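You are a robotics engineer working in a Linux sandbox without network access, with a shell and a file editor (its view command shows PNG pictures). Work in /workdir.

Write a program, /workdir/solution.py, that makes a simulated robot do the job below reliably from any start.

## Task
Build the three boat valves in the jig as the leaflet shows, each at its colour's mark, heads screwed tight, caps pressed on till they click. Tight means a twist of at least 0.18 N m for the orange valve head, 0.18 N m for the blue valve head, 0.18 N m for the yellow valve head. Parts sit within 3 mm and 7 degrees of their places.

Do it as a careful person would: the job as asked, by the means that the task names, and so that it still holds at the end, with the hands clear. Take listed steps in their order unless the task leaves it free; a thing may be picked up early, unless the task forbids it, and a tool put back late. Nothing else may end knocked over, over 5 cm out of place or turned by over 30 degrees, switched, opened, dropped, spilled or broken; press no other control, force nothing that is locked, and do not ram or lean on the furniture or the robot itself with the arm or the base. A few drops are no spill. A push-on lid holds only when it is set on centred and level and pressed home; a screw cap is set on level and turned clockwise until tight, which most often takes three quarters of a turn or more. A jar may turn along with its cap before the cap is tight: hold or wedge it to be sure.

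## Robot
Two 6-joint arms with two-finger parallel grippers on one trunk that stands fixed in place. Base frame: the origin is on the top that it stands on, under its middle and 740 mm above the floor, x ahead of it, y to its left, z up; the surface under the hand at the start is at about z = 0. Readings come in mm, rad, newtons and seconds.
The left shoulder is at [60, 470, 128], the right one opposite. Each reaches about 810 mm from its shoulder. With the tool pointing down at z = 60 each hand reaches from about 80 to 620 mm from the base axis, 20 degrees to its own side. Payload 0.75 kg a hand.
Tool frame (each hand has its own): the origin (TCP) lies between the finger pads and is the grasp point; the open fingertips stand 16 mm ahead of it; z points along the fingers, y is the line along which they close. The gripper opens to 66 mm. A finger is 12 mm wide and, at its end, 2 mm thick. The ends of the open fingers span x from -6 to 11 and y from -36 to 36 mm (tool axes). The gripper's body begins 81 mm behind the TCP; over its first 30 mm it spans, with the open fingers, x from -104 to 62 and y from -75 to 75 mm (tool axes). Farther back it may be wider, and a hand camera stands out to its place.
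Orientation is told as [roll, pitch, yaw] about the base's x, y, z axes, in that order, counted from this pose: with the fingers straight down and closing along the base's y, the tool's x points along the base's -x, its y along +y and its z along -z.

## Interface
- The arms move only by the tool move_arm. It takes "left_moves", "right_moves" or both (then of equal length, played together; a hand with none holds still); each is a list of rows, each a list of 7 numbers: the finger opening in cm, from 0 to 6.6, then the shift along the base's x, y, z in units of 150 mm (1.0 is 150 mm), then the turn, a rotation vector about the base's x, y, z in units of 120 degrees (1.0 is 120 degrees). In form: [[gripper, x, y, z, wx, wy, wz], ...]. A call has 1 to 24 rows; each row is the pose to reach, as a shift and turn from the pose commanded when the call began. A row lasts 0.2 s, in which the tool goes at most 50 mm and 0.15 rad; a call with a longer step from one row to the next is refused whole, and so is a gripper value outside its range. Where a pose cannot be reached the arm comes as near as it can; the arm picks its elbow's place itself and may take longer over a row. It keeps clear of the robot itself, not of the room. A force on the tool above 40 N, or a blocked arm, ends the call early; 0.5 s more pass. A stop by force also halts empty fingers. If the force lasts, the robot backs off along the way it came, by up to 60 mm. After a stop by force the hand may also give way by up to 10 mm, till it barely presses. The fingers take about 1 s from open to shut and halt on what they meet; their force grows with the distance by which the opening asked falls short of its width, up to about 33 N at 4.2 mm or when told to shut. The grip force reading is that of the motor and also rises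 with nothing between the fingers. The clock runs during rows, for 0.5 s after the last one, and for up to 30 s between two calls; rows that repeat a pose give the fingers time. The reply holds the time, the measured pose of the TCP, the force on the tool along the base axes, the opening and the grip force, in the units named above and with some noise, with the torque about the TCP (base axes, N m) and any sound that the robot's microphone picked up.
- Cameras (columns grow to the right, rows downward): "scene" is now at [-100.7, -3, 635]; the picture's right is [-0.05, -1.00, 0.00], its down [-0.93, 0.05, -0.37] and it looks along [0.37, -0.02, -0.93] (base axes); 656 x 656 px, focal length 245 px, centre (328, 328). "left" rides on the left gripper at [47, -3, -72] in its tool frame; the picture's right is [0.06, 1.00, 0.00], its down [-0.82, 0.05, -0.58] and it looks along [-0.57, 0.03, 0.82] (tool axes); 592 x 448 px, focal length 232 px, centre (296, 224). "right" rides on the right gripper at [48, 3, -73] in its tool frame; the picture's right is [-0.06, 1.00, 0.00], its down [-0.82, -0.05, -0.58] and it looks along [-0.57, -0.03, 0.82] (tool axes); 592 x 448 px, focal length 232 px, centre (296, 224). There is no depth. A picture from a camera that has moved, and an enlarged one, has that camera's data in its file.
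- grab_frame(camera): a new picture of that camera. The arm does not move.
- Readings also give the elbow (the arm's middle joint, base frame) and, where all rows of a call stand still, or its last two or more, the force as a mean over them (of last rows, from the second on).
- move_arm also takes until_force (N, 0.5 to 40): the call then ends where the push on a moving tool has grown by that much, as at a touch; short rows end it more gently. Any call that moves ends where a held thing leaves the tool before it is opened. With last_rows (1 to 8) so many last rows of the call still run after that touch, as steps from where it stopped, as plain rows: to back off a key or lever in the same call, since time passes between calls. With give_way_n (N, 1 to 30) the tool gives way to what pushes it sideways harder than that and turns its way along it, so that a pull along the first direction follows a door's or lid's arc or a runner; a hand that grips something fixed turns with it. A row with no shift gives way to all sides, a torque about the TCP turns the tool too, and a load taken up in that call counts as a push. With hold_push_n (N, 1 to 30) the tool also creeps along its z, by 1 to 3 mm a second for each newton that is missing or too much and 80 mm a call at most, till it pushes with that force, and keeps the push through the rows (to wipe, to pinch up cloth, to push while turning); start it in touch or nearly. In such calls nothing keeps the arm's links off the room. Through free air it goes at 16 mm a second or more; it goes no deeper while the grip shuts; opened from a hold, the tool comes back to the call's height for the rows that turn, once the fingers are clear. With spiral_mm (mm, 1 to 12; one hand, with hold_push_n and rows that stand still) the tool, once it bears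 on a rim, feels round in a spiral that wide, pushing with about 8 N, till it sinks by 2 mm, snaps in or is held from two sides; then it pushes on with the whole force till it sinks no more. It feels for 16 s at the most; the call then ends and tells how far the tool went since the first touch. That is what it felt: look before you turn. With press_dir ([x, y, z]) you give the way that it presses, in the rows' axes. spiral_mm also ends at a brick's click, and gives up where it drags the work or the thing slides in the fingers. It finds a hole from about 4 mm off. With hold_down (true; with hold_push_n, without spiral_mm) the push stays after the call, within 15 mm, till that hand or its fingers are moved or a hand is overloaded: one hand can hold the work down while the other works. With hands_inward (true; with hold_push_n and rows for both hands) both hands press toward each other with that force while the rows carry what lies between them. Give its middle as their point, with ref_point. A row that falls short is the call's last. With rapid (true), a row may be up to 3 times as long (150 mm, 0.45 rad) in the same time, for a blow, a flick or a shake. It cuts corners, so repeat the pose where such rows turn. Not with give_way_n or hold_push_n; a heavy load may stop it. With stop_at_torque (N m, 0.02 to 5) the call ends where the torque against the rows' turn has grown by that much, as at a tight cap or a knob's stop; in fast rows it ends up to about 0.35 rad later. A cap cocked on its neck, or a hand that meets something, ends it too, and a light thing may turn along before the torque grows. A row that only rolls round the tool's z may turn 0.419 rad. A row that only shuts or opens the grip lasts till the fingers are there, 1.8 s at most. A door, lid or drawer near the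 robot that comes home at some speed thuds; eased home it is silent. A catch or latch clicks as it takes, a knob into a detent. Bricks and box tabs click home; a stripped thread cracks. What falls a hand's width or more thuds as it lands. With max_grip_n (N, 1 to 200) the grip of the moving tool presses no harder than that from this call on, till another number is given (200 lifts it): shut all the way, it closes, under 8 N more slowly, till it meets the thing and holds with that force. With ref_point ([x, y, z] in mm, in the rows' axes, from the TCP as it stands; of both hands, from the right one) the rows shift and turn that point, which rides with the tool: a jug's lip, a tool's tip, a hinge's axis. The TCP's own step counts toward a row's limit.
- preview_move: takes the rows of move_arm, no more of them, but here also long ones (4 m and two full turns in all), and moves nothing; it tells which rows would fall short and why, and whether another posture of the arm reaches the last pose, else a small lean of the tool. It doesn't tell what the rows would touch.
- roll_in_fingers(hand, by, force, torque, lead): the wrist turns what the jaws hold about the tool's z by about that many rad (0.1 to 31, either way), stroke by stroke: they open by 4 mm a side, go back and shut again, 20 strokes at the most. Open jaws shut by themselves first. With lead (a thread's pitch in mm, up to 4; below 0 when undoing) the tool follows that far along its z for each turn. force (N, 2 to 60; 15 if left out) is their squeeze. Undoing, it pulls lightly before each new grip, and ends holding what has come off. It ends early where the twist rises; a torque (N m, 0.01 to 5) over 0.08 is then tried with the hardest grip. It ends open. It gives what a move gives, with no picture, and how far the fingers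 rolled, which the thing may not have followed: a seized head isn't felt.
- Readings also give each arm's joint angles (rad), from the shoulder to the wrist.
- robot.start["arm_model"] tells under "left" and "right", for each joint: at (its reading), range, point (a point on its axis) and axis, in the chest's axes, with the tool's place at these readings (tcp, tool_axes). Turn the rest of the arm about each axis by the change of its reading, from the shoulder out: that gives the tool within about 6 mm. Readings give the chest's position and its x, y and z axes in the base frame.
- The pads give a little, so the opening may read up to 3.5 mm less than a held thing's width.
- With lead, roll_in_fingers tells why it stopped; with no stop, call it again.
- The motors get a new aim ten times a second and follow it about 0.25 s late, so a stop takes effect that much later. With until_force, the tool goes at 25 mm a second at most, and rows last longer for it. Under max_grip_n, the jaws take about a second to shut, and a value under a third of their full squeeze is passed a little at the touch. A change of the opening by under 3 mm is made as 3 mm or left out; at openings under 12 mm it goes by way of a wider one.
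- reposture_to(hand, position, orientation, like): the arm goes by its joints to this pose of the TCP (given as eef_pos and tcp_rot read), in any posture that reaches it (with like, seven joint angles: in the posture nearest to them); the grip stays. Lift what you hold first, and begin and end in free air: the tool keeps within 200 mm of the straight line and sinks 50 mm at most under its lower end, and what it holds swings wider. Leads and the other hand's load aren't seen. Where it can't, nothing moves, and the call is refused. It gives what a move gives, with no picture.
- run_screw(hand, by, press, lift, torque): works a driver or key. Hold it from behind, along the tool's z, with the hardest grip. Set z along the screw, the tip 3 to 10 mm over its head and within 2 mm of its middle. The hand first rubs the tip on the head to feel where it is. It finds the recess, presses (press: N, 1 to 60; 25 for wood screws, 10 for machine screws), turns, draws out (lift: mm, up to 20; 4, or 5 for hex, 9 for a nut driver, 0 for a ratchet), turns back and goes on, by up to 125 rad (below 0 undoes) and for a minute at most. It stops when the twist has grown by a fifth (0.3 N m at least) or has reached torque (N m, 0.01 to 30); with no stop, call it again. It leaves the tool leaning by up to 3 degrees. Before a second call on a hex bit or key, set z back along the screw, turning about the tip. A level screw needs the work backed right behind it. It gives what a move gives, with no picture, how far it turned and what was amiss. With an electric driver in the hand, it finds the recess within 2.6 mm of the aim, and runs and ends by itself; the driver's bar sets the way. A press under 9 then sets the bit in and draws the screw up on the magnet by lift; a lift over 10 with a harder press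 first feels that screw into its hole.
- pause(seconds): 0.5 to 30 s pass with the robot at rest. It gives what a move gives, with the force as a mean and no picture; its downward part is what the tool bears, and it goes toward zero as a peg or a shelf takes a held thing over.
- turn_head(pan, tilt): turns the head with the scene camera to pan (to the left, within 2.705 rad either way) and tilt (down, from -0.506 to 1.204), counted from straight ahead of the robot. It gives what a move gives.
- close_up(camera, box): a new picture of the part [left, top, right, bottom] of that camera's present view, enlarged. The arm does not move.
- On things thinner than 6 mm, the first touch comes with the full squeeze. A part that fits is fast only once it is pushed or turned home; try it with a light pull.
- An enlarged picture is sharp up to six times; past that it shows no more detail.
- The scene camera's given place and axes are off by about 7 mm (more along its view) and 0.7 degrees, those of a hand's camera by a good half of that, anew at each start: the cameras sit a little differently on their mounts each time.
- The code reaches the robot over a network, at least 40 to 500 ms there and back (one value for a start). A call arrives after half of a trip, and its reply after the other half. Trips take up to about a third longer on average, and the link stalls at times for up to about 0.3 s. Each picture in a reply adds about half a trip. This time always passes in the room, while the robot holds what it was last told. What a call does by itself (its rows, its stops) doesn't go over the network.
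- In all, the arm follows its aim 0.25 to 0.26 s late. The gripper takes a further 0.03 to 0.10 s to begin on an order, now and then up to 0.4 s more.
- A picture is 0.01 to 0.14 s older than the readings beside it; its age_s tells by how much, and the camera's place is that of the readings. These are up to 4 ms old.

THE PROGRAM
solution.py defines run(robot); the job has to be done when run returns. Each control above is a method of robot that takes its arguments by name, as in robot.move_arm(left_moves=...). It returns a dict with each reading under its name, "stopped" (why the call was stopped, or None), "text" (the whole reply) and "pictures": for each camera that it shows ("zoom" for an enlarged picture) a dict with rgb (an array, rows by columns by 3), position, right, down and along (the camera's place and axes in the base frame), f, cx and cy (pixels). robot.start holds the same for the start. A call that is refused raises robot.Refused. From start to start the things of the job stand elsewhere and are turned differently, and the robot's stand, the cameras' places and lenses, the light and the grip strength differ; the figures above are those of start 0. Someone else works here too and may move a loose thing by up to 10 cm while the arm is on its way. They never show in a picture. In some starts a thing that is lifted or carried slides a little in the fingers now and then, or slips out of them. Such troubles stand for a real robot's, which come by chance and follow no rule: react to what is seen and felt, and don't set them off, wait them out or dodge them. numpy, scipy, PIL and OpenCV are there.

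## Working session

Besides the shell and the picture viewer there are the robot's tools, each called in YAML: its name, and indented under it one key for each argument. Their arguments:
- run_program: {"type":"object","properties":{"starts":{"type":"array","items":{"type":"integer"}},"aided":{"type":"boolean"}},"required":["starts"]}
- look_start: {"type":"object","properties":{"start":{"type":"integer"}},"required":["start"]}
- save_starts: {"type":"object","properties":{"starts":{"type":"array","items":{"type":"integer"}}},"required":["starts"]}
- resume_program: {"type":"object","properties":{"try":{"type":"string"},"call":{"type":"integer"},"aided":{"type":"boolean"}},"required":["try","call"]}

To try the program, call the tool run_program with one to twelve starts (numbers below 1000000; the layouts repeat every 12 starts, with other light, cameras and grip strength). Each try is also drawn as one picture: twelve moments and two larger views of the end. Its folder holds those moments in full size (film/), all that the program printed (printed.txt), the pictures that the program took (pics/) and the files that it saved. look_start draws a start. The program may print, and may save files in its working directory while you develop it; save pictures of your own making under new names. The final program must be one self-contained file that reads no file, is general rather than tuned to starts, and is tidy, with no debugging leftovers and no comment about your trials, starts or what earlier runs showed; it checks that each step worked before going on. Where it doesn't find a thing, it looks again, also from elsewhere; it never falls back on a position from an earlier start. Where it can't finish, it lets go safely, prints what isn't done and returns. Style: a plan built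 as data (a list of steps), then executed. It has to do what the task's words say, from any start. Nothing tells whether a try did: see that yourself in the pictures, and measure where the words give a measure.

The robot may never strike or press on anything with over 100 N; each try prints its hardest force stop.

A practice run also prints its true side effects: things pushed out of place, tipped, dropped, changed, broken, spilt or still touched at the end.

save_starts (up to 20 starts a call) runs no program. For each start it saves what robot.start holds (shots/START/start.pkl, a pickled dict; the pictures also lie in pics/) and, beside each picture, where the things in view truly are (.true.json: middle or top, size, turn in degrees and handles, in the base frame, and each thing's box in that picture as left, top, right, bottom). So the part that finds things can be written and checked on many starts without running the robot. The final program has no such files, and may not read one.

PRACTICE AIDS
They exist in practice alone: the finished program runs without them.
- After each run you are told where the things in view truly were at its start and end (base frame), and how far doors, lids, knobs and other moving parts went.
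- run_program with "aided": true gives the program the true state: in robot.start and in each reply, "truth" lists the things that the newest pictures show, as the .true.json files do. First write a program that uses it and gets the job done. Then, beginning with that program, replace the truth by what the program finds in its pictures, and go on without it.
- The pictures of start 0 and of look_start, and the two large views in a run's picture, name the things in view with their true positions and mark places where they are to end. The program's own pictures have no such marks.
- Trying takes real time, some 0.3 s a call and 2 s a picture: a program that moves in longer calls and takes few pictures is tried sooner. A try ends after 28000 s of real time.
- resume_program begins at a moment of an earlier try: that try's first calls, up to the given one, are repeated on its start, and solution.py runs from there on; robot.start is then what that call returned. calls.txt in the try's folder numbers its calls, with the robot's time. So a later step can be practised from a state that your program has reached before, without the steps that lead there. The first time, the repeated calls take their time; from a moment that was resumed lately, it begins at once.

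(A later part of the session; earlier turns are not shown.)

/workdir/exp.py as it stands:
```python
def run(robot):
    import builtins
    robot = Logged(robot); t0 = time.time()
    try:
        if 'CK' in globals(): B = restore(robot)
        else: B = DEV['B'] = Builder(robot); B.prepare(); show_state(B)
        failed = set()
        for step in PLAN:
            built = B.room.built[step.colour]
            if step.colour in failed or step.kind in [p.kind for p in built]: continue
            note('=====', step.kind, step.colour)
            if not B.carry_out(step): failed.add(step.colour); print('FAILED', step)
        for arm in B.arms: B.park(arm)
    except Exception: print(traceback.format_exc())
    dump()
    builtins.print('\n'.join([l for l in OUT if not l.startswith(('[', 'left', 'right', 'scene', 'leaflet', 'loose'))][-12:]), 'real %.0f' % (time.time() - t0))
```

View /workdir/runs/020_start0/film.png

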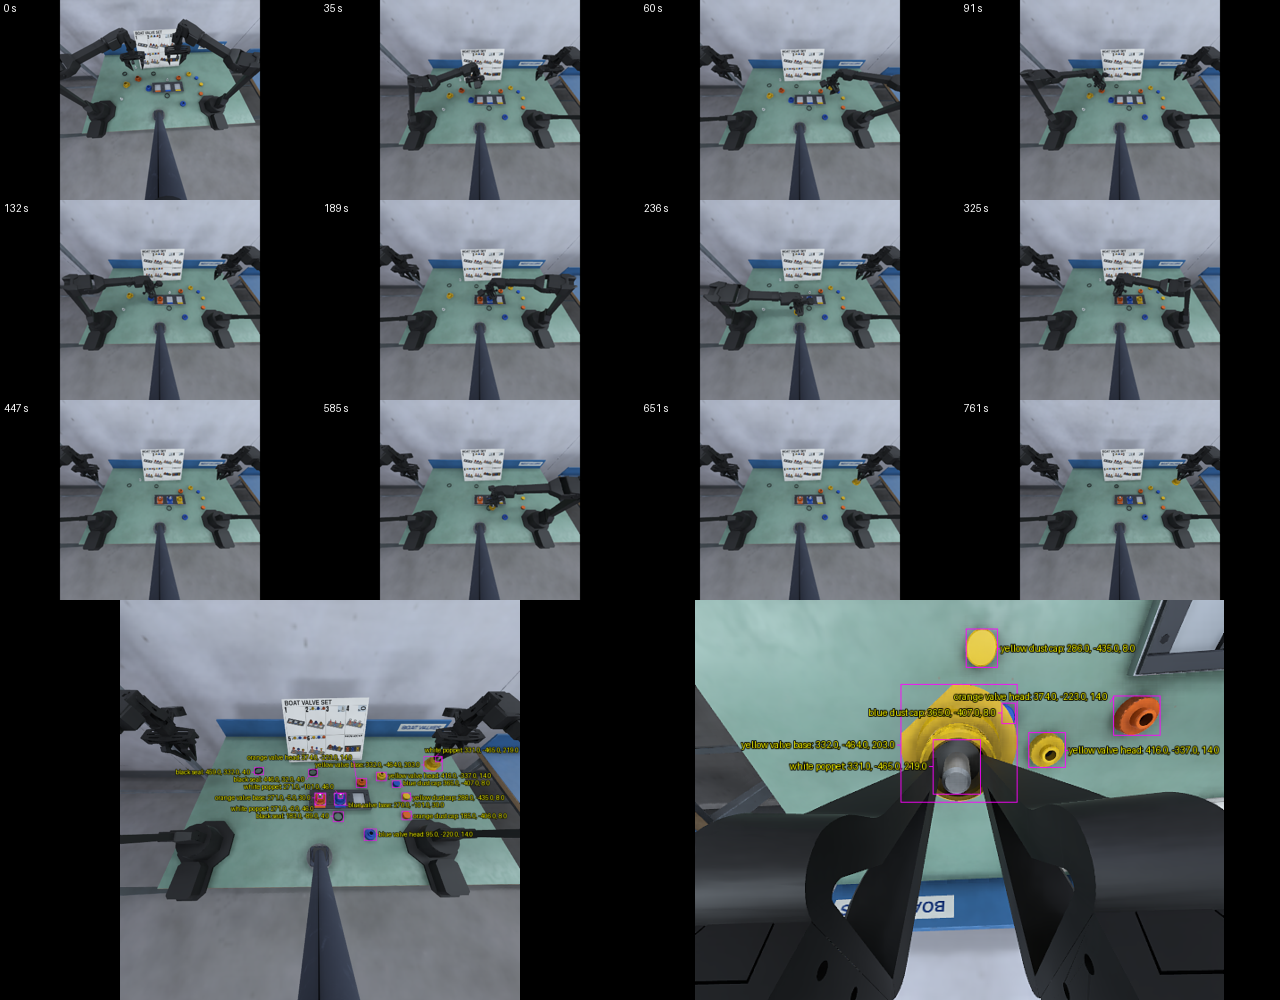

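```bash
cd /workdir && ls && wc -l src/*.py exp.py && cat src/a_geom.py src/c_arm.py
```

```text
an1.py
an10.py
an11.py
an12.py
an13.py
an2.py
an3.py
an4.py
an5.py
an6.py
an7.py
an8.py
an9.py
crop.py
devlib.py
exp.py
jigposes.pkl
kin.py
mk.sh
mont.py
off.py
old
pics
pr.sh
replay.py
runs
shots
solution.py
src
start0
t_col.py
t_rect.py
t_vis.py
  160 src/a_geom.py
  363 src/b_vision.py
  200 src/c_arm.py
  131 src/d_room.py
  156 src/e_look.py
  387 src/f_work.py
   84 src/z_dev.py
   16 exp.py
 1497 total
"""Builds three boat valves in their jig: bases, poppets, seals, heads, caps.

Lengths are in mm, angles in rad, forces in N. A pose is a 4x4 matrix in the base frame.
A part's own frame has its origin under its middle and z along its axis.
"""
from collections import namedtuple

import cv2
import numpy as np
from scipy.optimize import least_squares
from scipy.spatial.transform import Rotation

DEG = np.pi / 180


class Trouble(Exception):
    """A step did not work; it may be tried again."""


class Stopped(Trouble):
    """The robot ended a move early."""


# ------------------------------------------------------------------ poses

def turn(vector):
    return cv2.Rodrigues(np.array(vector, float))[0]


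def turn_of(matrix):
    return Rotation.from_matrix(matrix).as_rotvec()


def frame(place=(0, 0, 0), axes=None):
    pose = np.eye(4)
    pose[:3, 3] = place
    if axes is not None:
        pose[:3, :3] = axes
    return pose


def upright(x, y, z=0.0, yaw=0.0):
    return frame((x, y, z), turn((0, 0, yaw)))


def nudge(change):
    """The pose made of a shift and a rotation vector."""
    return frame(change[:3], turn(change[3:]))


def change_of(pose):
    return np.r_[pose[:3, 3], turn_of(pose[:3, :3])]


def inverse(pose):
    return frame(-pose[:3, :3].T @ pose[:3, 3], pose[:3, :3].T)


def carry(pose, points):
    return np.asarray(points, float) @ pose[:3, :3].T + pose[:3, 3]


def lifted(pose, height):
    return frame((0, 0, height)) @ pose


def on_table(pose):
    return upright(*pose[:2, 3], 0, yaw_of(pose))


def yaw_of(pose):
    return np.arctan2(-pose[0, 1], pose[1, 1])


def tilt_of(pose):
    return np.arccos(np.clip(pose[2, 2], -1, 1))


def wrap(angle, period=2 * np.pi):
    return (angle + period / 2) % period - period / 2


def apart(one, other):
    """Level distance between two poses."""
    return float(np.linalg.norm(one[:2, 3] - other[:2, 3]))


POINT_DOWN = frame(axes=np.diag([-1.0, 1.0, -1.0]))


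# ------------------------------------------------------------------ shapes of the parts and the jig

def circle(radius, z, flat=np.inf):
    angle = np.linspace(0, 2 * np.pi, 72, endpoint=False)
    return np.c_[np.clip(radius * np.cos(angle), -flat, flat), radius * np.sin(angle), np.full(72, float(z))]


def circles(*profile):
    return [circle(*ring) for ring in profile]


def rectangle(x, y, half_x, half_y, z):
    corners = np.array([(1, -1), (1, 1), (-1, 1), (-1, -1), (1, -1)]) * (half_x, half_y) + (x, y)
    sides = [np.linspace(a, b, 18, endpoint=False) for a, b in zip(corners, corners[1:])]
    return np.c_[np.vstack(sides), np.full(72, float(z))]


# A convex piece of a thing, given by loops of points. Its holes are seen where all their loops
# overlap, its creases on the side that faces the camera. Pieces are listed from the bottom up.
Piece = namedtuple("Piece", "loops holes creases", defaults=((), ()))

SHAPES = {
    "base": [Piece(circles((33, 0, 27), (33, 5, 27))),
             Piece(circles((22, 6.5), (22, 18)), creases=circles((22, 18))),
             Piece(circles((17.4, 26), (17.4, 32.9), (16.3, 34)), holes=[circles((14.3, 34), (13, 32.6))])],
    "poppet": [Piece(circles((12, 0), (12, 3.4))),
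               Piece(circles((6, 4.3), (6, 24.5), (4.5, 26)))],
    "seal": [Piece(circles((23.5, 0), (23.5, 6.5), (22.3, 8)),
                   holes=[circles((19.7, 8), (18.5, 6.8), (18.5, 1), (19.6, 0))])],
    "head": [Piece(circles((24, 0), (24, 14.6), (22.8, 16))),
             Piece(circles((12.6, 16), (12.6, 26.5), (11.3, 28)), holes=[circles((8, 28))])],
    "cap": [Piece(circles((17.5, 0), (17.5, 14.4), (16.1, 16)), creases=circles((17.5, 14.4)))],
}
RADIUS = {kind: max(np.hypot(*loop[:, :2].T).max() for piece in shape for loop in piece.loops)
          for kind, shape in SHAPES.items()}
HEIGHT = {kind: shape[-1].loops[-1][0, 2] for kind, shape in SHAPES.items()}
SEAT = {"base": 0.0, "poppet": 20.0, "seal": 18.0, "head": 26.0, "cap": 42.0}       # over the pocket's floor

COLOURS = ("orange", "blue", "yellow")
JIG_HALF = np.array([53.0, 147.0])
JIG_FLOOR, JIG_TOP, JIG_BEVEL = 13.0, 20.0, 1.8
POCKET_PITCH, POCKET_HALF = 95.0, np.array([33.5, 27.5])
MARK_X, MARK_HALF = -43.3, (6.5, 25.0)
PLUMB_HEIGHTS = (JIG_FLOOR, JIG_TOP - JIG_BEVEL)


def jig_pieces(pocket_of):
    """The jig's frame with its pockets, and the coloured marks, as (piece, colour) pairs."""
    pockets = [[rectangle(0, y, *POCKET_HALF, z) for z in PLUMB_HEIGHTS]
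               + [rectangle(0, y, *(POCKET_HALF + JIG_BEVEL), JIG_TOP)] for y in pocket_of.values()]
    block = [rectangle(0, 0, *JIG_HALF, z) for z in PLUMB_HEIGHTS]
    block.append(rectangle(0, 0, *(JIG_HALF - JIG_BEVEL), JIG_TOP))
    marks = [(Piece([rectangle(MARK_X, y, *MARK_HALF, JIG_TOP)]), colour) for colour, y in pocket_of.items()]
    return [(Piece(block, holes=pockets), "dark")] + marks


def part_pieces(kind, colour, pose=np.eye(4)):
    """A part at a pose, as (piece, colour) pairs."""
    def moved(loops):
        return [carry(pose, loop) for loop in loops]
    return [(Piece(moved(piece.loops), [moved(hole) for hole in piece.holes], moved(piece.creases)), colour)
            for piece in SHAPES[kind]]


# One finger in the tool frame, y counted from its inner face: the two corners of its tip,
# and the ways that its edges run back from them.
TIP_FRONT, TIP_BACK = np.array([7.8, 0.0, 16.7]), np.array([-1.6, -0.2, 16.3])
TIP_THICK = np.array([0.0, 2.35, 0.0])
EDGE_FRONT, EDGE_BACK = np.array([0.21, 0.408, -1.0]), np.array([-0.373, 0.106, -1.0])
TIP_AHEAD = 16.5


# ------------------------------------------------------------------ one arm

JOINTS = [0, 1, 3, 4, 5, 6]
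OPEN = 66.0
ROW_UNITS = np.repeat([150, 120 * DEG], 3)
PLAY = np.array([3.0, 11.0, 6.0, 2.2, 1.5, 1.5]) / 1000        # half the lag that friction can hold
SAG = np.array([0.0, -14.0, -6.0, 0.0, -2.0, 0.0]) / 1000      # the lag that the arm's weight causes
STIFFNESS = np.array([300.0, 345.0, 355.0, 76.0, 76.0, 9.5]) * 1000
SMALLEST_TURN = np.array([0.8, 0.8, 0.8, 1.5, 1.0, 3.0]) / 1000
STRAIGHTEST_ELBOW = 0.5


def between(one, other, share):
    axes = turn(share * turn_of(other[:3, :3] @ one[:3, :3].T)) @ one[:3, :3]
    return frame(one[:3, 3] + share * (other[:3, 3] - one[:3, 3]), axes)


def gap(one, other):
    """The shift and the turn, in base axes, from one pose to the other."""
    return np.r_[other[:3, 3] - one[:3, 3], turn_of(other[:3, :3] @ one[:3, :3].T)]


class Arm:
    """An arm's kinematics, corrected by calibration, and moves that allow for its joints' friction."""

    def __init__(self, robot, side):
        self.robot, self.side = robot, side
        model, chest = robot.start["arm_model"][side], np.array(robot.start["chest position"])
        self.zero, self.limits = np.array(model["at"])[JOINTS], np.array(model["range"])[JOINTS]
        self.pivots, axes = np.array(model["point"])[JOINTS] + chest, np.array(model["axis"])[JOINTS]
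        self.axes = axes / np.linalg.norm(axes, axis=1)[:, None]
        self.rest = frame(model["tcp"] + chest, Rotation.from_matrix(np.transpose(model["tool_axes"])).as_matrix())
        self.shoulder = self.pivots[0, :2]
        self.offsets, self.mount_error = np.zeros(6), np.zeros(6)
        self.opening, self.play, self.preload = OPEN, PLAY.copy(), np.zeros(6)
        self.part, self.held, self.clicks = None, np.eye(4), 0
        self.clockwise = -np.sign(self.axes[5, 2])
        self.take(robot.start)
        self.aim = self.joints + SAG / 2
        self.mount = inverse(self.forward(self.joints)) @ camera_of(robot.start["pictures"][side])

    def chain(self, joints):
        """The tool's pose and its Jacobian."""
        axes, place, columns = np.eye(3), np.zeros(3), []
        for axis, pivot, angle in zip(self.axes, self.pivots, joints - self.zero):
            columns.append((axes @ axis, axes @ pivot + place))
            step = turn(axis * angle)
            axes, place = axes @ step, place + axes @ (pivot - step @ pivot)
        pose = frame(place, axes) @ self.rest
        spins, pivots = np.moveaxis(columns, 1, 0)
        return pose, np.c_[np.cross(spins, pose[:3, 3] - pivots), spins].T

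    def forward(self, joints):
        return self.chain(joints)[0]

    def solve(self, pose, joints):
        """The joint angles near the given ones that give a pose, or None."""
        for _ in range(20):
            now, jacobian = self.chain(joints)
            step = np.linalg.lstsq(jacobian, gap(now, pose), rcond=None)[0]
            joints = joints + step / max(1.0, np.abs(step).max() / 0.4)
            if np.abs(step).max() < 1e-4:
                return joints
        return None

    def posture_for(self, tool):
        """The joint readings that truly put the tool at a pose, or None where that is out of easy reach."""
        def bearing(pose):
            return np.arctan2(*(carry(pose, (0, 0, -200))[:2] - self.shoulder)[::-1])
        swing = wrap(bearing(tool) - bearing(self.rest))
        roll = yaw_of(tool) - yaw_of(self.rest) - swing
        guess = self.zero + (swing * self.axes[0, 2], 0, 0, 0, 0, roll * self.axes[5, 2])
        joints = self.solve(tool, guess)
        if joints is None:
            return None
        joints = wrap(joints - self.offsets)
        within = (joints > self.limits[:, 0] + 0.12) & (joints < self.limits[:, 1] - 0.12)
        return joints if within.all() and joints[2] > STRAIGHTEST_ELBOW and joints[4] > 0.3 else None

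    def take(self, reply):
        """Takes in a reply. The TCP's place is read more finely than the joints, and refines them."""
        self.reply = reply
        self.clicks += any(word in str(reply.get("heard")) for word in ("snap", "click"))
        joints = self.reading("joint angles")[JOINTS]
        pose, jacobian = self.chain(joints)
        self.joints = joints + np.linalg.pinv(jacobian[:3]) @ (self.reading("eef_pos") - pose[:3, 3])

    def reading(self, name):
        return np.array(self.reply[f"{self.side}_{name}"], float)

    @property
    def tool(self):
        return self.forward(self.joints + self.offsets)

    @property
    def width(self):
        return float(self.reading("grip_width"))

    def eye(self, joints):
        return self.forward(joints + self.offsets) @ self.mount @ nudge(self.mount_error)

    def send(self, aims, **options):
        """Plays joint aims as rows. Raises Stopped if the robot ends the move early."""
        for first in range(0, len(aims), 20):
            batch, origin = aims[first:first + 20], self.forward(self.aim)
            rows = [[self.opening / 10, *(gap(origin, self.forward(aim)) / ROW_UNITS)] for aim in batch]
            self.take(self.robot.move_arm(**{f"{self.side}_moves": np.array(rows).tolist()}, **options))
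            self.aim = batch[-1]
            if self.reply["stopped"]:
                self.aim, self.preload = self.joints, -SAG
                raise Stopped(f"the {self.side} hand was stopped: {self.reply['stopped']}")

    def grip(self, opening, squeeze=200):
        self.opening = opening
        self.send([self.aim] * 3, max_grip_n=squeeze)

    def follow(self, postures, pace=30.0, rests=1):
        """Goes through joint postures at up to pace mm a row. Each joint's aim leads it by the
        lag that its friction holds, which is learnt from the misses."""
        lag, before = self.aim - self.joints - self.preload, self.preload
        aims, last, preload = [self.aim], self.joints, self.preload
        for posture in postures:
            moving = np.abs(posture - last) > SMALLEST_TURN
            preload = np.where(moving, np.sign(posture - last) * self.play, preload)
            posture = np.where(moving, posture, last)
            start, end = last + lag + preload, posture + lag + preload
            size = np.abs(self.chain(last)[1] @ (posture - last)).reshape(2, 3)
            size = np.maximum(size, np.abs(self.chain(posture)[1] @ (posture - last)).reshape(2, 3))
            count = int(max(np.linalg.norm(size, axis=1) / (pace, 0.1))) + 1
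            aims += [start + (end - start) * (k + 1) / count for k in range(count)]
            last = posture
        short = np.abs(last - self.joints).max() < 0.08
        self.preload = preload
        self.send(aims[1:] + aims[-1:] * rests)
        if short:
            reversed_ = before * preload < 0
            self.play += 0.15 * reversed_ * np.sign(preload) * (last - self.joints)
            self.play = np.clip(self.play, 0.4 * PLAY, 2 * PLAY)
            self.preload = np.sign(preload) * self.play

    def slide(self, goal, **options):
        """Moves the tool along a straight line."""
        start, joints, postures = self.tool, self.joints + self.offsets, []
        count = int(np.linalg.norm(gap(start, goal)[:3]) / 25) + 1
        for k in range(count):
            joints = self.solve(between(start, goal, (k + 1) / count), joints)
            if joints is None:
                raise Trouble(f"the {self.side} hand cannot reach there")
            postures.append(joints - self.offsets)
        self.follow(postures, **options)

    def rise(self, height):
        self.slide(lifted(self.tool, height), rests=2)

    def settle(self, goal, within):
        """Comes down slowly on a pose, and again from above till friction lets the tool land close enough."""
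        for _ in range(4):
            self.slide(lifted(goal, 8), pace=15)
            self.slide(goal, pace=3)
            note("settle", gap(goal, self.tool)[:3])
            if apart(self.tool, goal) < within and abs(self.tool[2, 3] - goal[2, 3]) < 1.6:
                return

    def press(self, goal, most, step=1.5):
        """Goes straight down to a pose in small steps, pushing with up to most newtons, and eases off.
        The aim leads the joints by as much as the push bends them, so the tool does not drift.
        Returns the height that is left."""
        def posture_at(height):
            return self.solve(lifted(goal, height), self.joints + self.offsets) - self.offsets
        lag, push, moving, stalls = self.aim - self.joints, 0.0, 1.0, 0
        left = self.tool[2, 3] - goal[2, 3]
        track = []  # dev
        while left > 0.3 and push < most and (left > 2 or stalls < 3):
            posture = posture_at(left - moving * step)
            if push < 1.5:
                way = posture - self.joints
                preload = np.where(np.abs(way) > SMALLEST_TURN, np.sign(way) * self.play, self.preload)
                lag, self.preload = lag + 0.6 * (preload - self.preload), preload
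            down = -self.chain(self.joints)[1][2]
            give = down @ (down / STIFFNESS)
            aim = posture + lag + down / STIFFNESS * (push + (1 - moving) * step / give)
            self.send([(self.aim + aim) / 2, aim, aim])
            sunk = left - (self.tool[2, 3] - goal[2, 3])
            left, push, moving = left - sunk, max(push + (step - sunk) / give, 0), np.clip(sunk / step, 0, 1)
            lag += 0.4 * (posture_at(left) - self.joints)
            stalls = stalls + 1 if moving < 0.25 else 0
            track.append("%.1f/%.0f/%.1f" % (left, push, apart(goal, self.tool)))  # dev
        note("press", *track, force(self))
        if push > 2:
            self.send([self.joints + lag] * 2)
        return left

    def roll(self, angle, sink=0.0, pace=0.4, **options):
        """Turns the wrist clockwise by an angle, while the tool sinks."""
        change = np.linalg.solve(self.chain(self.joints)[1], [0, 0, -sink, 0, 0, 0])
        change[5] += self.clockwise * angle
        count = int(abs(angle) / pace) + 1
        self.send([self.aim + change * min(k + 1, count) / count for k in range(count + 1)], **options)
```

```bash
cd /workdir && cat src/f_work.py
```

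```text
# ------------------------------------------------------------------ fetching parts

# How a part is held: its width there, the fingertips' height on it, the squeeze, and how far
# beside its axis the fingers meet. A seal is taken by its wall, so that it stays round.
Hold = namedtuple("Hold", "width tips squeeze aside")
HOLDS = {
    "base": Hold(34.8, 21.5, 25, 0.0),
    "poppet": Hold(12.0, 15.0, 15, 0.0),
    "seal": Hold(5.0, 4.0, 12, 21.0),
    "head": Hold(48.6, 4.5, 25, 0.0),
    "cap": Hold(35.0, 4.5, 12, 0.0),
}
PAD_MIDDLE = 2.8
HOVER = 60.0
TURNS = np.arange(-11, 13) * 15 * DEG


def tips_at(height, yaw, forward=PAD_MIDDLE):
    """The tool's pose with the fingertips this high over the origin."""
    return upright(0, 0, height, yaw) @ POINT_DOWN @ frame((-forward, 0, -TIP_AHEAD))


def grip_on(kind, yaw, lean=0.0, toward=0.0):
    """The tool's pose for holding a part that stands at the origin. With a lean, the fingers
    point outward along the bearing toward."""
    hold = HOLDS[kind]
    tips = frame((0, 0, hold.tips + 6 * abs(np.sin(lean))), turn(lean * np.array([np.sin(toward), -np.cos(toward), 0])))
    return tips @ tips_at(0, yaw) @ frame((0, -hold.aside, 0))


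def opening_for(kind):
    return min(HOLDS[kind].width + 18, OPEN)


def awkwardness(posture):
    return abs(posture[5]) + 10 * max(0.9 - posture[2], 0)


def cheapest(options):
    """The second item of the (cost, item) pair that costs least, or None."""
    return min(options, key=lambda option: option[0], default=(0, None))[1]


class Handler(Observer):
    """Moves the arms about the room, and picks parts up and puts them down."""

    def travel(self, arm, posture, **options):
        """Swings an arm to a posture, as low as there is room for."""
        points = hand_points(arm.opening)
        if arm.part:
            points = np.vstack([hand_points(arm.width), carry(arm.held, part_points(arm.part.kind))])

        def raised(joints, height):
            tool = lifted(arm.forward(joints + arm.offsets), height)
            for pull in (0, 0.06, 0.12, 0.2, 0.3):
                found = arm.posture_for(frame((*(pull * (arm.shoulder - tool[:2, 3])), 0)) @ tool)
                if found is not None:
                    return np.r_[found[:5], joints[5] + wrap(found[5] - joints[5])]
            return joints

        def room_on(path):
            samples = np.vstack([np.linspace(a, b, int(np.abs(b - a).max() / 0.06) + 2)[1:]
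                                 for a, b in zip([arm.joints] + path, path)])
            clouds = (carry(arm.forward(joints + arm.offsets), points) for joints in samples)
            return min(min(self.room.clearance(cloud), cloud[:, 2].min() - 10) for cloud in clouds)
        if posture is None:
            raise Trouble(f"the {arm.side} hand cannot reach there")
        best = None
        for height in (0, 30, 60, 110, 170):
            path = [raised(arm.joints, height), raised(posture, height), posture] if height else [posture]
            room = room_on(path)
            if best is None or room > best[0] + 2:
                best = room, path
            if room > 14:
                break
        note("travel", arm.side, "%.0f" % best[0], len(best[1]))
        arm.follow(best[1], pace=30 if arm.part else 40, **options)

    def park(self, arm):
        posture = arm.posture_for(upright(*(arm.shoulder + (270, 0)), 230) @ POINT_DOWN)
        if np.abs(posture - arm.joints).max() > 0.1:
            self.travel(arm, posture)

    def make_way_for(self, arm):
        for other in self.arms:
            if other is not arm:
                self.park(other)

    def calibrate(self, arm):
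        """Finds how the arm and its camera truly stand, from its own fingers and views of the jig."""
        if not self.learn_fingers(arm):
            raise Trouble(f"the {arm.side} camera does not show its fingers")
        sign, learnt = np.sign(arm.shoulder[1]), 0
        for x, y, z, yaw, lean in ((-30, 90, 190, -0.6, 0), (-20, 110, 100, 0.1, 0), (40, 170, 100, -2.0, 0),
                                   (0, 260, 130, -1.5, 0.5), (70, 140, 130, -2.9, 0.0), (-50, 150, 90, -0.9, 0)):
            view = self.calibration.jig @ upright(x, sign * y, z, sign * yaw) @ nudge([0, 0, 0, 0, -lean, 0]) @ POINT_DOWN
            for pull in np.arange(0, 0.5, 0.04):
                goal = frame((*(pull * (arm.shoulder - view[:2, 3])), 0)) @ view
                posture = arm.posture_for(goal)
                if posture is not None and self.room.clearance(carry(goal, hand_points(OPEN))) > 25:
                    self.travel(arm, posture, rests=3)
                    shot = self.hand_shot(arm)
                    learnt += self.learn_jig(shot, jig_near(shot, self.calibration.jig, self.room.pocket_of))
                    break
        self.park(arm)
        if learnt < 3:
            raise Trouble(f"the {arm.side} hand could not be calibrated")

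    def choose_grip(self, arm, part, leans=(0.0,)):
        """The roomiest grip on a standing part that the arm reaches, or None."""
        place, options = frame(part.pose[:3, 3]), []
        toward = np.arctan2(*(place[:2, 3] - arm.shoulder)[::-1])
        points = hand_points(opening_for(part.kind))
        for lean in leans:
            for yaw in toward + (np.array([0, np.pi]) if lean > 0.2 else TURNS):
                grip = grip_on(part.kind, yaw, lean, toward)
                posture = arm.posture_for(lifted(place @ grip, HOVER))
                room = 0 if posture is None else self.room.clearance(carry(place @ grip, points), part)
                if room > 2:
                    options.append((max(12 - room, 0) + 30 * lean + awkwardness(posture), grip))
        return cheapest(options)

    def pick(self, arm, part, grip):
        hold = HOLDS[part.kind]

        def tool(height):
            return lifted(frame(part.pose[:3, 3]) @ grip, height)

        def look():
            if not self.measure_standing(self.hand_shot(arm), part):
                raise Trouble(f"the {part} is not where it was")
        self.make_way_for(arm)
        arm.opening = opening_for(part.kind)
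        self.travel(arm, arm.posture_for(tool(HOVER)), rests=2)
        look()
        arm.slide(tool(HEIGHT[part.kind] - hold.tips + 8), rests=2)
        look()
        arm.settle(tool(0), 1.5)
        arm.grip(0.0, hold.squeeze)
        note("gripped", arm.width, arm.reading("grip_force"))
        if abs(arm.width - hold.width) > 3.5:
            raise Trouble(f"the fingers missed the {part}")
        arm.part, arm.held = part, inverse(arm.tool) @ part.pose
        arm.held[1, 3] -= carry(arm.held, (0, 0, hold.tips))[1] - hold.aside
        self.room.loose.remove(part)
        arm.rise(40)
        self.measure_held(self.hand_shot(arm), arm)

    def hover_held(self, arm, target, yaws, height):
        """Carries the held part to some height over a target, at the best of these turns."""
        points, options = hand_points(opening_for(arm.part.kind)), []
        for yaw in yaws:
            tool = target @ upright(0, 0, 0, yaw) @ inverse(arm.held)
            posture = arm.posture_for(lifted(tool, height + 12))
            room = 0 if posture is None else self.room.clearance(carry(lifted(tool, 12), points))
            if room > 2:
                options.append((max(12 - room, 0) + awkwardness(posture), tool))
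        tool = cheapest(options)
        if tool is None:
            raise Trouble(f"there is no room to set the {arm.part} down")
        self.travel(arm, arm.posture_for(lifted(tool, height + 12)))
        arm.slide(lifted(tool, height), rests=2)

    @staticmethod
    def let_go(arm, pose):
        """Leaves the held part at a pose."""
        part, arm.part = arm.part, None
        part.pose = pose
        arm.grip(HOLDS[part.kind].width + 8)
        arm.rise(35)

    def free_spot(self, arms, kind):
        """The best place on the table for a part, within easy reach of these arms."""
        options = []
        for place in np.mgrid[60:480:15.0, -400:401:15.0].reshape(2, -1).T:
            reach = max(np.linalg.norm(place - arm.shoulder) for arm in arms)
            if reach < 565:
                room = self.room.clearance(np.array([[*place, 1.0]])) - RADIUS[kind]
                if room > 12:
                    options.append((max(reach - 450, 0) + 4 * max(40 - room, 0) + abs(place[1]) / 10, upright(*place)))
        return cheapest(options)

    def put_down(self, arm, takers):
        """Stands the held part on the table where the takers reach it too."""
        part = arm.part
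        spot = self.free_spot([arm, *takers], part.kind)
        if spot is None:
            raise Trouble(f"there is no room to set the {part} down")
        self.hover_held(arm, spot, TURNS, 35)
        self.measure_held(self.hand_shot(arm), arm)
        spot = spot @ upright(0, 0, 0, yaw_of(part.pose))
        arm.slide(lifted(spot, 6) @ inverse(arm.held), pace=8)
        arm.press(lifted(spot, -4) @ inverse(arm.held), 5, 2.0)
        self.let_go(arm, on_table(arm.tool @ arm.held))
        self.room.loose.append(part)

    def fitters(self, colour):
        """The arms that can work on a valve, the nearer first."""
        place = self.room.pocket(colour)[:2, 3]
        arms = sorted(self.arms, key=lambda arm: np.linalg.norm(arm.shoulder - place))
        return arms[:1] + [arm for arm in arms[1:] if np.linalg.norm(arm.shoulder - place) < 545]

    def fetch(self, kind, colour):
        """Picks up a part for a valve, handing it on by way of the table if need be. Returns the arm."""
        fitters = self.fitters(colour)
        parts = [part for part in self.room.loose if part.kind == kind and part.colour in (colour, "white", "black")]
        if not parts:
            raise Trouble(f"no {kind} for the {colour} valve is to be seen")
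        parts.sort(key=lambda part: np.linalg.norm(part.pose[:2, 3] - fitters[0].shoulder) - 300 * part.score)
        for arms, leans in ((fitters, [0.0]), (self.arms, [0.0]), (self.arms, np.arange(5, 36, 5) * DEG)):
            for part, arm in ((part, arm) for part in parts for arm in arms):
                grip = self.choose_grip(arm, part, leans)
                if grip is not None:
                    self.pick(arm, part, grip)
                    if arms is fitters:
                        return arm
                    self.put_down(arm, [] if arm in fitters else fitters[:1])
                    return self.fetch(kind, colour)
        raise Trouble(f"the {parts[0]} cannot be reached")


# ------------------------------------------------------------------ building

# Heights of a part's underside over the pocket's floor: where it first meets the valve,
# and where it is let go. Then how exactly it has to be lined up, and the push that sets it on.
Setting = namedtuple("Setting", "entry rest within step push")
SETTINGS = {
    "base": Setting(7.0, 0.0, 1.2, 2.0, 7),
    "poppet": Setting(34.0, 20.0, 1.1, 2.5, 6),
    "seal": Setting(34.0, 31.0, 1.0, 1.5, 6),
    "head": Setting(34.0, 32.0, 0.7, 1.0, 6),
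    "cap": Setting(54.0, 43.0, 1.2, 2.5, 7),
}
THREAD_PITCH = 3.0
TWIST = 0.3
WRIST_RANGE = 2.6


class Builder(Handler):
    """The steps of the leaflet."""

    def set_on(self, arm, colour):
        """Sets the held part on its valve, or a base into its pocket."""
        part, setting = arm.part, SETTINGS[arm.part.kind]
        self.hover_held(arm, lifted(self.room.pocket(colour), setting.entry), [0, np.pi] if part.kind == "base" else TURNS, 16)
        shot = self.hand_shot(arm)
        self.measure_held(shot, arm)
        foot = self.measure_valve(shot, colour)
        spin = yaw_of(inverse(foot) @ part.pose)
        foot = foot @ upright(0, 0, 0, spin - wrap(spin, np.pi) if part.kind == "base" else spin)

        def tool(height):
            return foot @ frame((0, 0, height)) @ inverse(arm.held)
        for _ in range(5):
            arm.slide(tool(setting.entry + 7), pace=4)
            arm.press(tool(setting.entry + 1.5), 8)
            if apart(arm.tool, tool(setting.entry + 1.5)) < setting.within:
                break
            arm.rise(10)
        left = arm.press(tool(setting.rest - 1), setting.push, setting.step)
        note("set", part, left)
        if left > 3.5:
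            raise Trouble(f"the {part} does not go into place")
        self.let_go(arm, lifted(self.room.pocket(colour), setting.rest))
        self.room.built[colour].append(part)
        self.top_in_place(self.hand_shot(arm), colour)

    def hover_empty(self, arm, colour, tool, opening):
        """Brings the empty hand over a valve and looks at it. Returns the shot and the valve's foot."""
        self.make_way_for(arm)
        arm.opening = opening
        goal = frame(self.room.pocket(colour)[:3, 3]) @ tool
        self.travel(arm, arm.posture_for(lifted(goal, 34)))
        arm.slide(lifted(goal, 20), rests=2)
        shot = self.hand_shot(arm)
        foot = self.measure_valve(shot, colour)
        return shot, foot @ upright(0, 0, 0, -yaw_of(foot))

    def push_home(self, arm, colour, opening):
        """Presses the valve's top part down to its seat with both fingertips."""
        part = self.room.built[colour][-1]
        across = np.arctan2(*(self.room.pocket(colour)[:2, 3] - arm.shoulder)[::-1]) - arm.clockwise * np.pi / 2
        top = SETTINGS[part.kind].rest + HEIGHT[part.kind]
        shot, foot = self.hover_empty(arm, colour, tips_at(top, across), opening)
        arm.slide(foot @ tips_at(top + 7, across), pace=4)
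        arm.clicks = 0
        left = arm.press(foot @ tips_at(SEAT[part.kind] + HEIGHT[part.kind] - 1, across), 32)
        note("pushed", part, left, arm.clicks)
        arm.rise(30)
        part.pose = lifted(self.room.pocket(colour), SEAT[part.kind])
        self.top_in_place(self.hand_shot(arm), colour)
        return left

    def seat_seal(self, arm, colour):
        self.push_home(arm, colour, 39.5)

    def press_cap(self, arm, colour):
        self.push_home(arm, colour, 14.0)

    def screw_head(self, arm, colour):
        """Turns the head clockwise, stroke by stroke, till it is tight."""
        height, hold = SETTINGS["head"].rest + HOLDS["head"].tips, HOLDS["head"]
        yaw = yaw_of(arm.tool)
        shot, foot = self.hover_empty(arm, colour, tips_at(height, yaw, 0), opening_for("head"))
        turned, idle = 0.0, []
        for _ in range(8):
            arm.roll(-WRIST_RANGE - arm.clockwise * arm.joints[5])
            sunk = min(turned * THREAD_PITCH / (2 * np.pi), SETTINGS["head"].rest - SEAT["head"])
            arm.settle(foot @ tips_at(height - sunk, yaw_of(arm.tool), 0), 1.0)
            arm.grip(0.0, 12)
            start = arm.joints[5]
            try:
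                arm.roll(2 * WRIST_RANGE - 0.4, sink=4, pace=0.3, stop_at_torque=0.12)
                idle.append(arm.reading("torque")[2])
                tight = False
            except Stopped:
                tight = self.tighten(arm, np.median(idle) if idle else 0.05)
            turned += abs(arm.joints[5] - start)
            note("stroke", turned, arm.tool[:3, 3], arm.reading("torque"), force(arm))
            arm.grip(opening_for("head"))
            arm.rise(30 if tight else 8)
            if tight:
                self.room.built[colour][-1].pose = lifted(self.room.pocket(colour), SEAT["head"])
                self.top_in_place(self.hand_shot(arm), colour)
                return
        raise Trouble(f"the {colour} head does not get tight")

    @staticmethod
    def tighten(arm, idle):
        """Winds the wrist up against the head with the hardest grip. Returns whether the twist was reached."""
        arm.grip(0.0)
        for _ in range(14):
            arm.roll(0.02)
            note("tighten %.3f %.2f %.2f" % (arm.aim[5] - arm.joints[5], arm.reading("torque")[2], idle))
            if arm.reading("torque")[2] - idle > TWIST:
                arm.roll(-abs(arm.aim[5] - arm.joints[5]))
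                return True
        return False

    def prepare(self):
        for arm in self.arms:
            self.park(arm)
        self.find_jig()
        self.survey()
        for arm in self.arms:
            self.calibrate(arm)
        self.survey()

    def recover(self):
        """Frees the hands, takes them out of the way and looks at the table afresh."""
        for arm in self.arms:
            if arm.part and abs(arm.width - HOLDS[arm.part.kind].width) < 3.5:
                arm.rise(20)
                self.put_down(arm, [])
            elif arm.tool[2, 3] < 150:
                arm.part = None
                arm.grip(min(arm.width + 10, OPEN))
                arm.rise(40)
            self.park(arm)
        self.survey()

    def carry_out(self, step):
        """Does one step of the plan, trying again after trouble. Returns whether it is done."""
        built = self.room.built[step.colour]
        for _ in range(4):
            checkpoint(self)
            try:
                arm = self.fitters(step.colour)[0]
                if step.kind not in [part.kind for part in built]:
                    arm = self.fetch(step.kind, step.colour)
                    self.set_on(arm, step.colour)
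                if step.finish:
                    step.finish(self, arm, step.colour)
                return True
            except Trouble as trouble:
                print(f"{step.colour} {step.kind}: {trouble}")
                self.recover()
        return False


Step = namedtuple("Step", "kind colour finish")
PLAN = [Step(kind, colour, finish)
        for kind, finish in (("base", None), ("poppet", None), ("seal", Builder.seat_seal),
                             ("head", Builder.screw_head), ("cap", Builder.press_cap))
        for colour in COLOURS]
```

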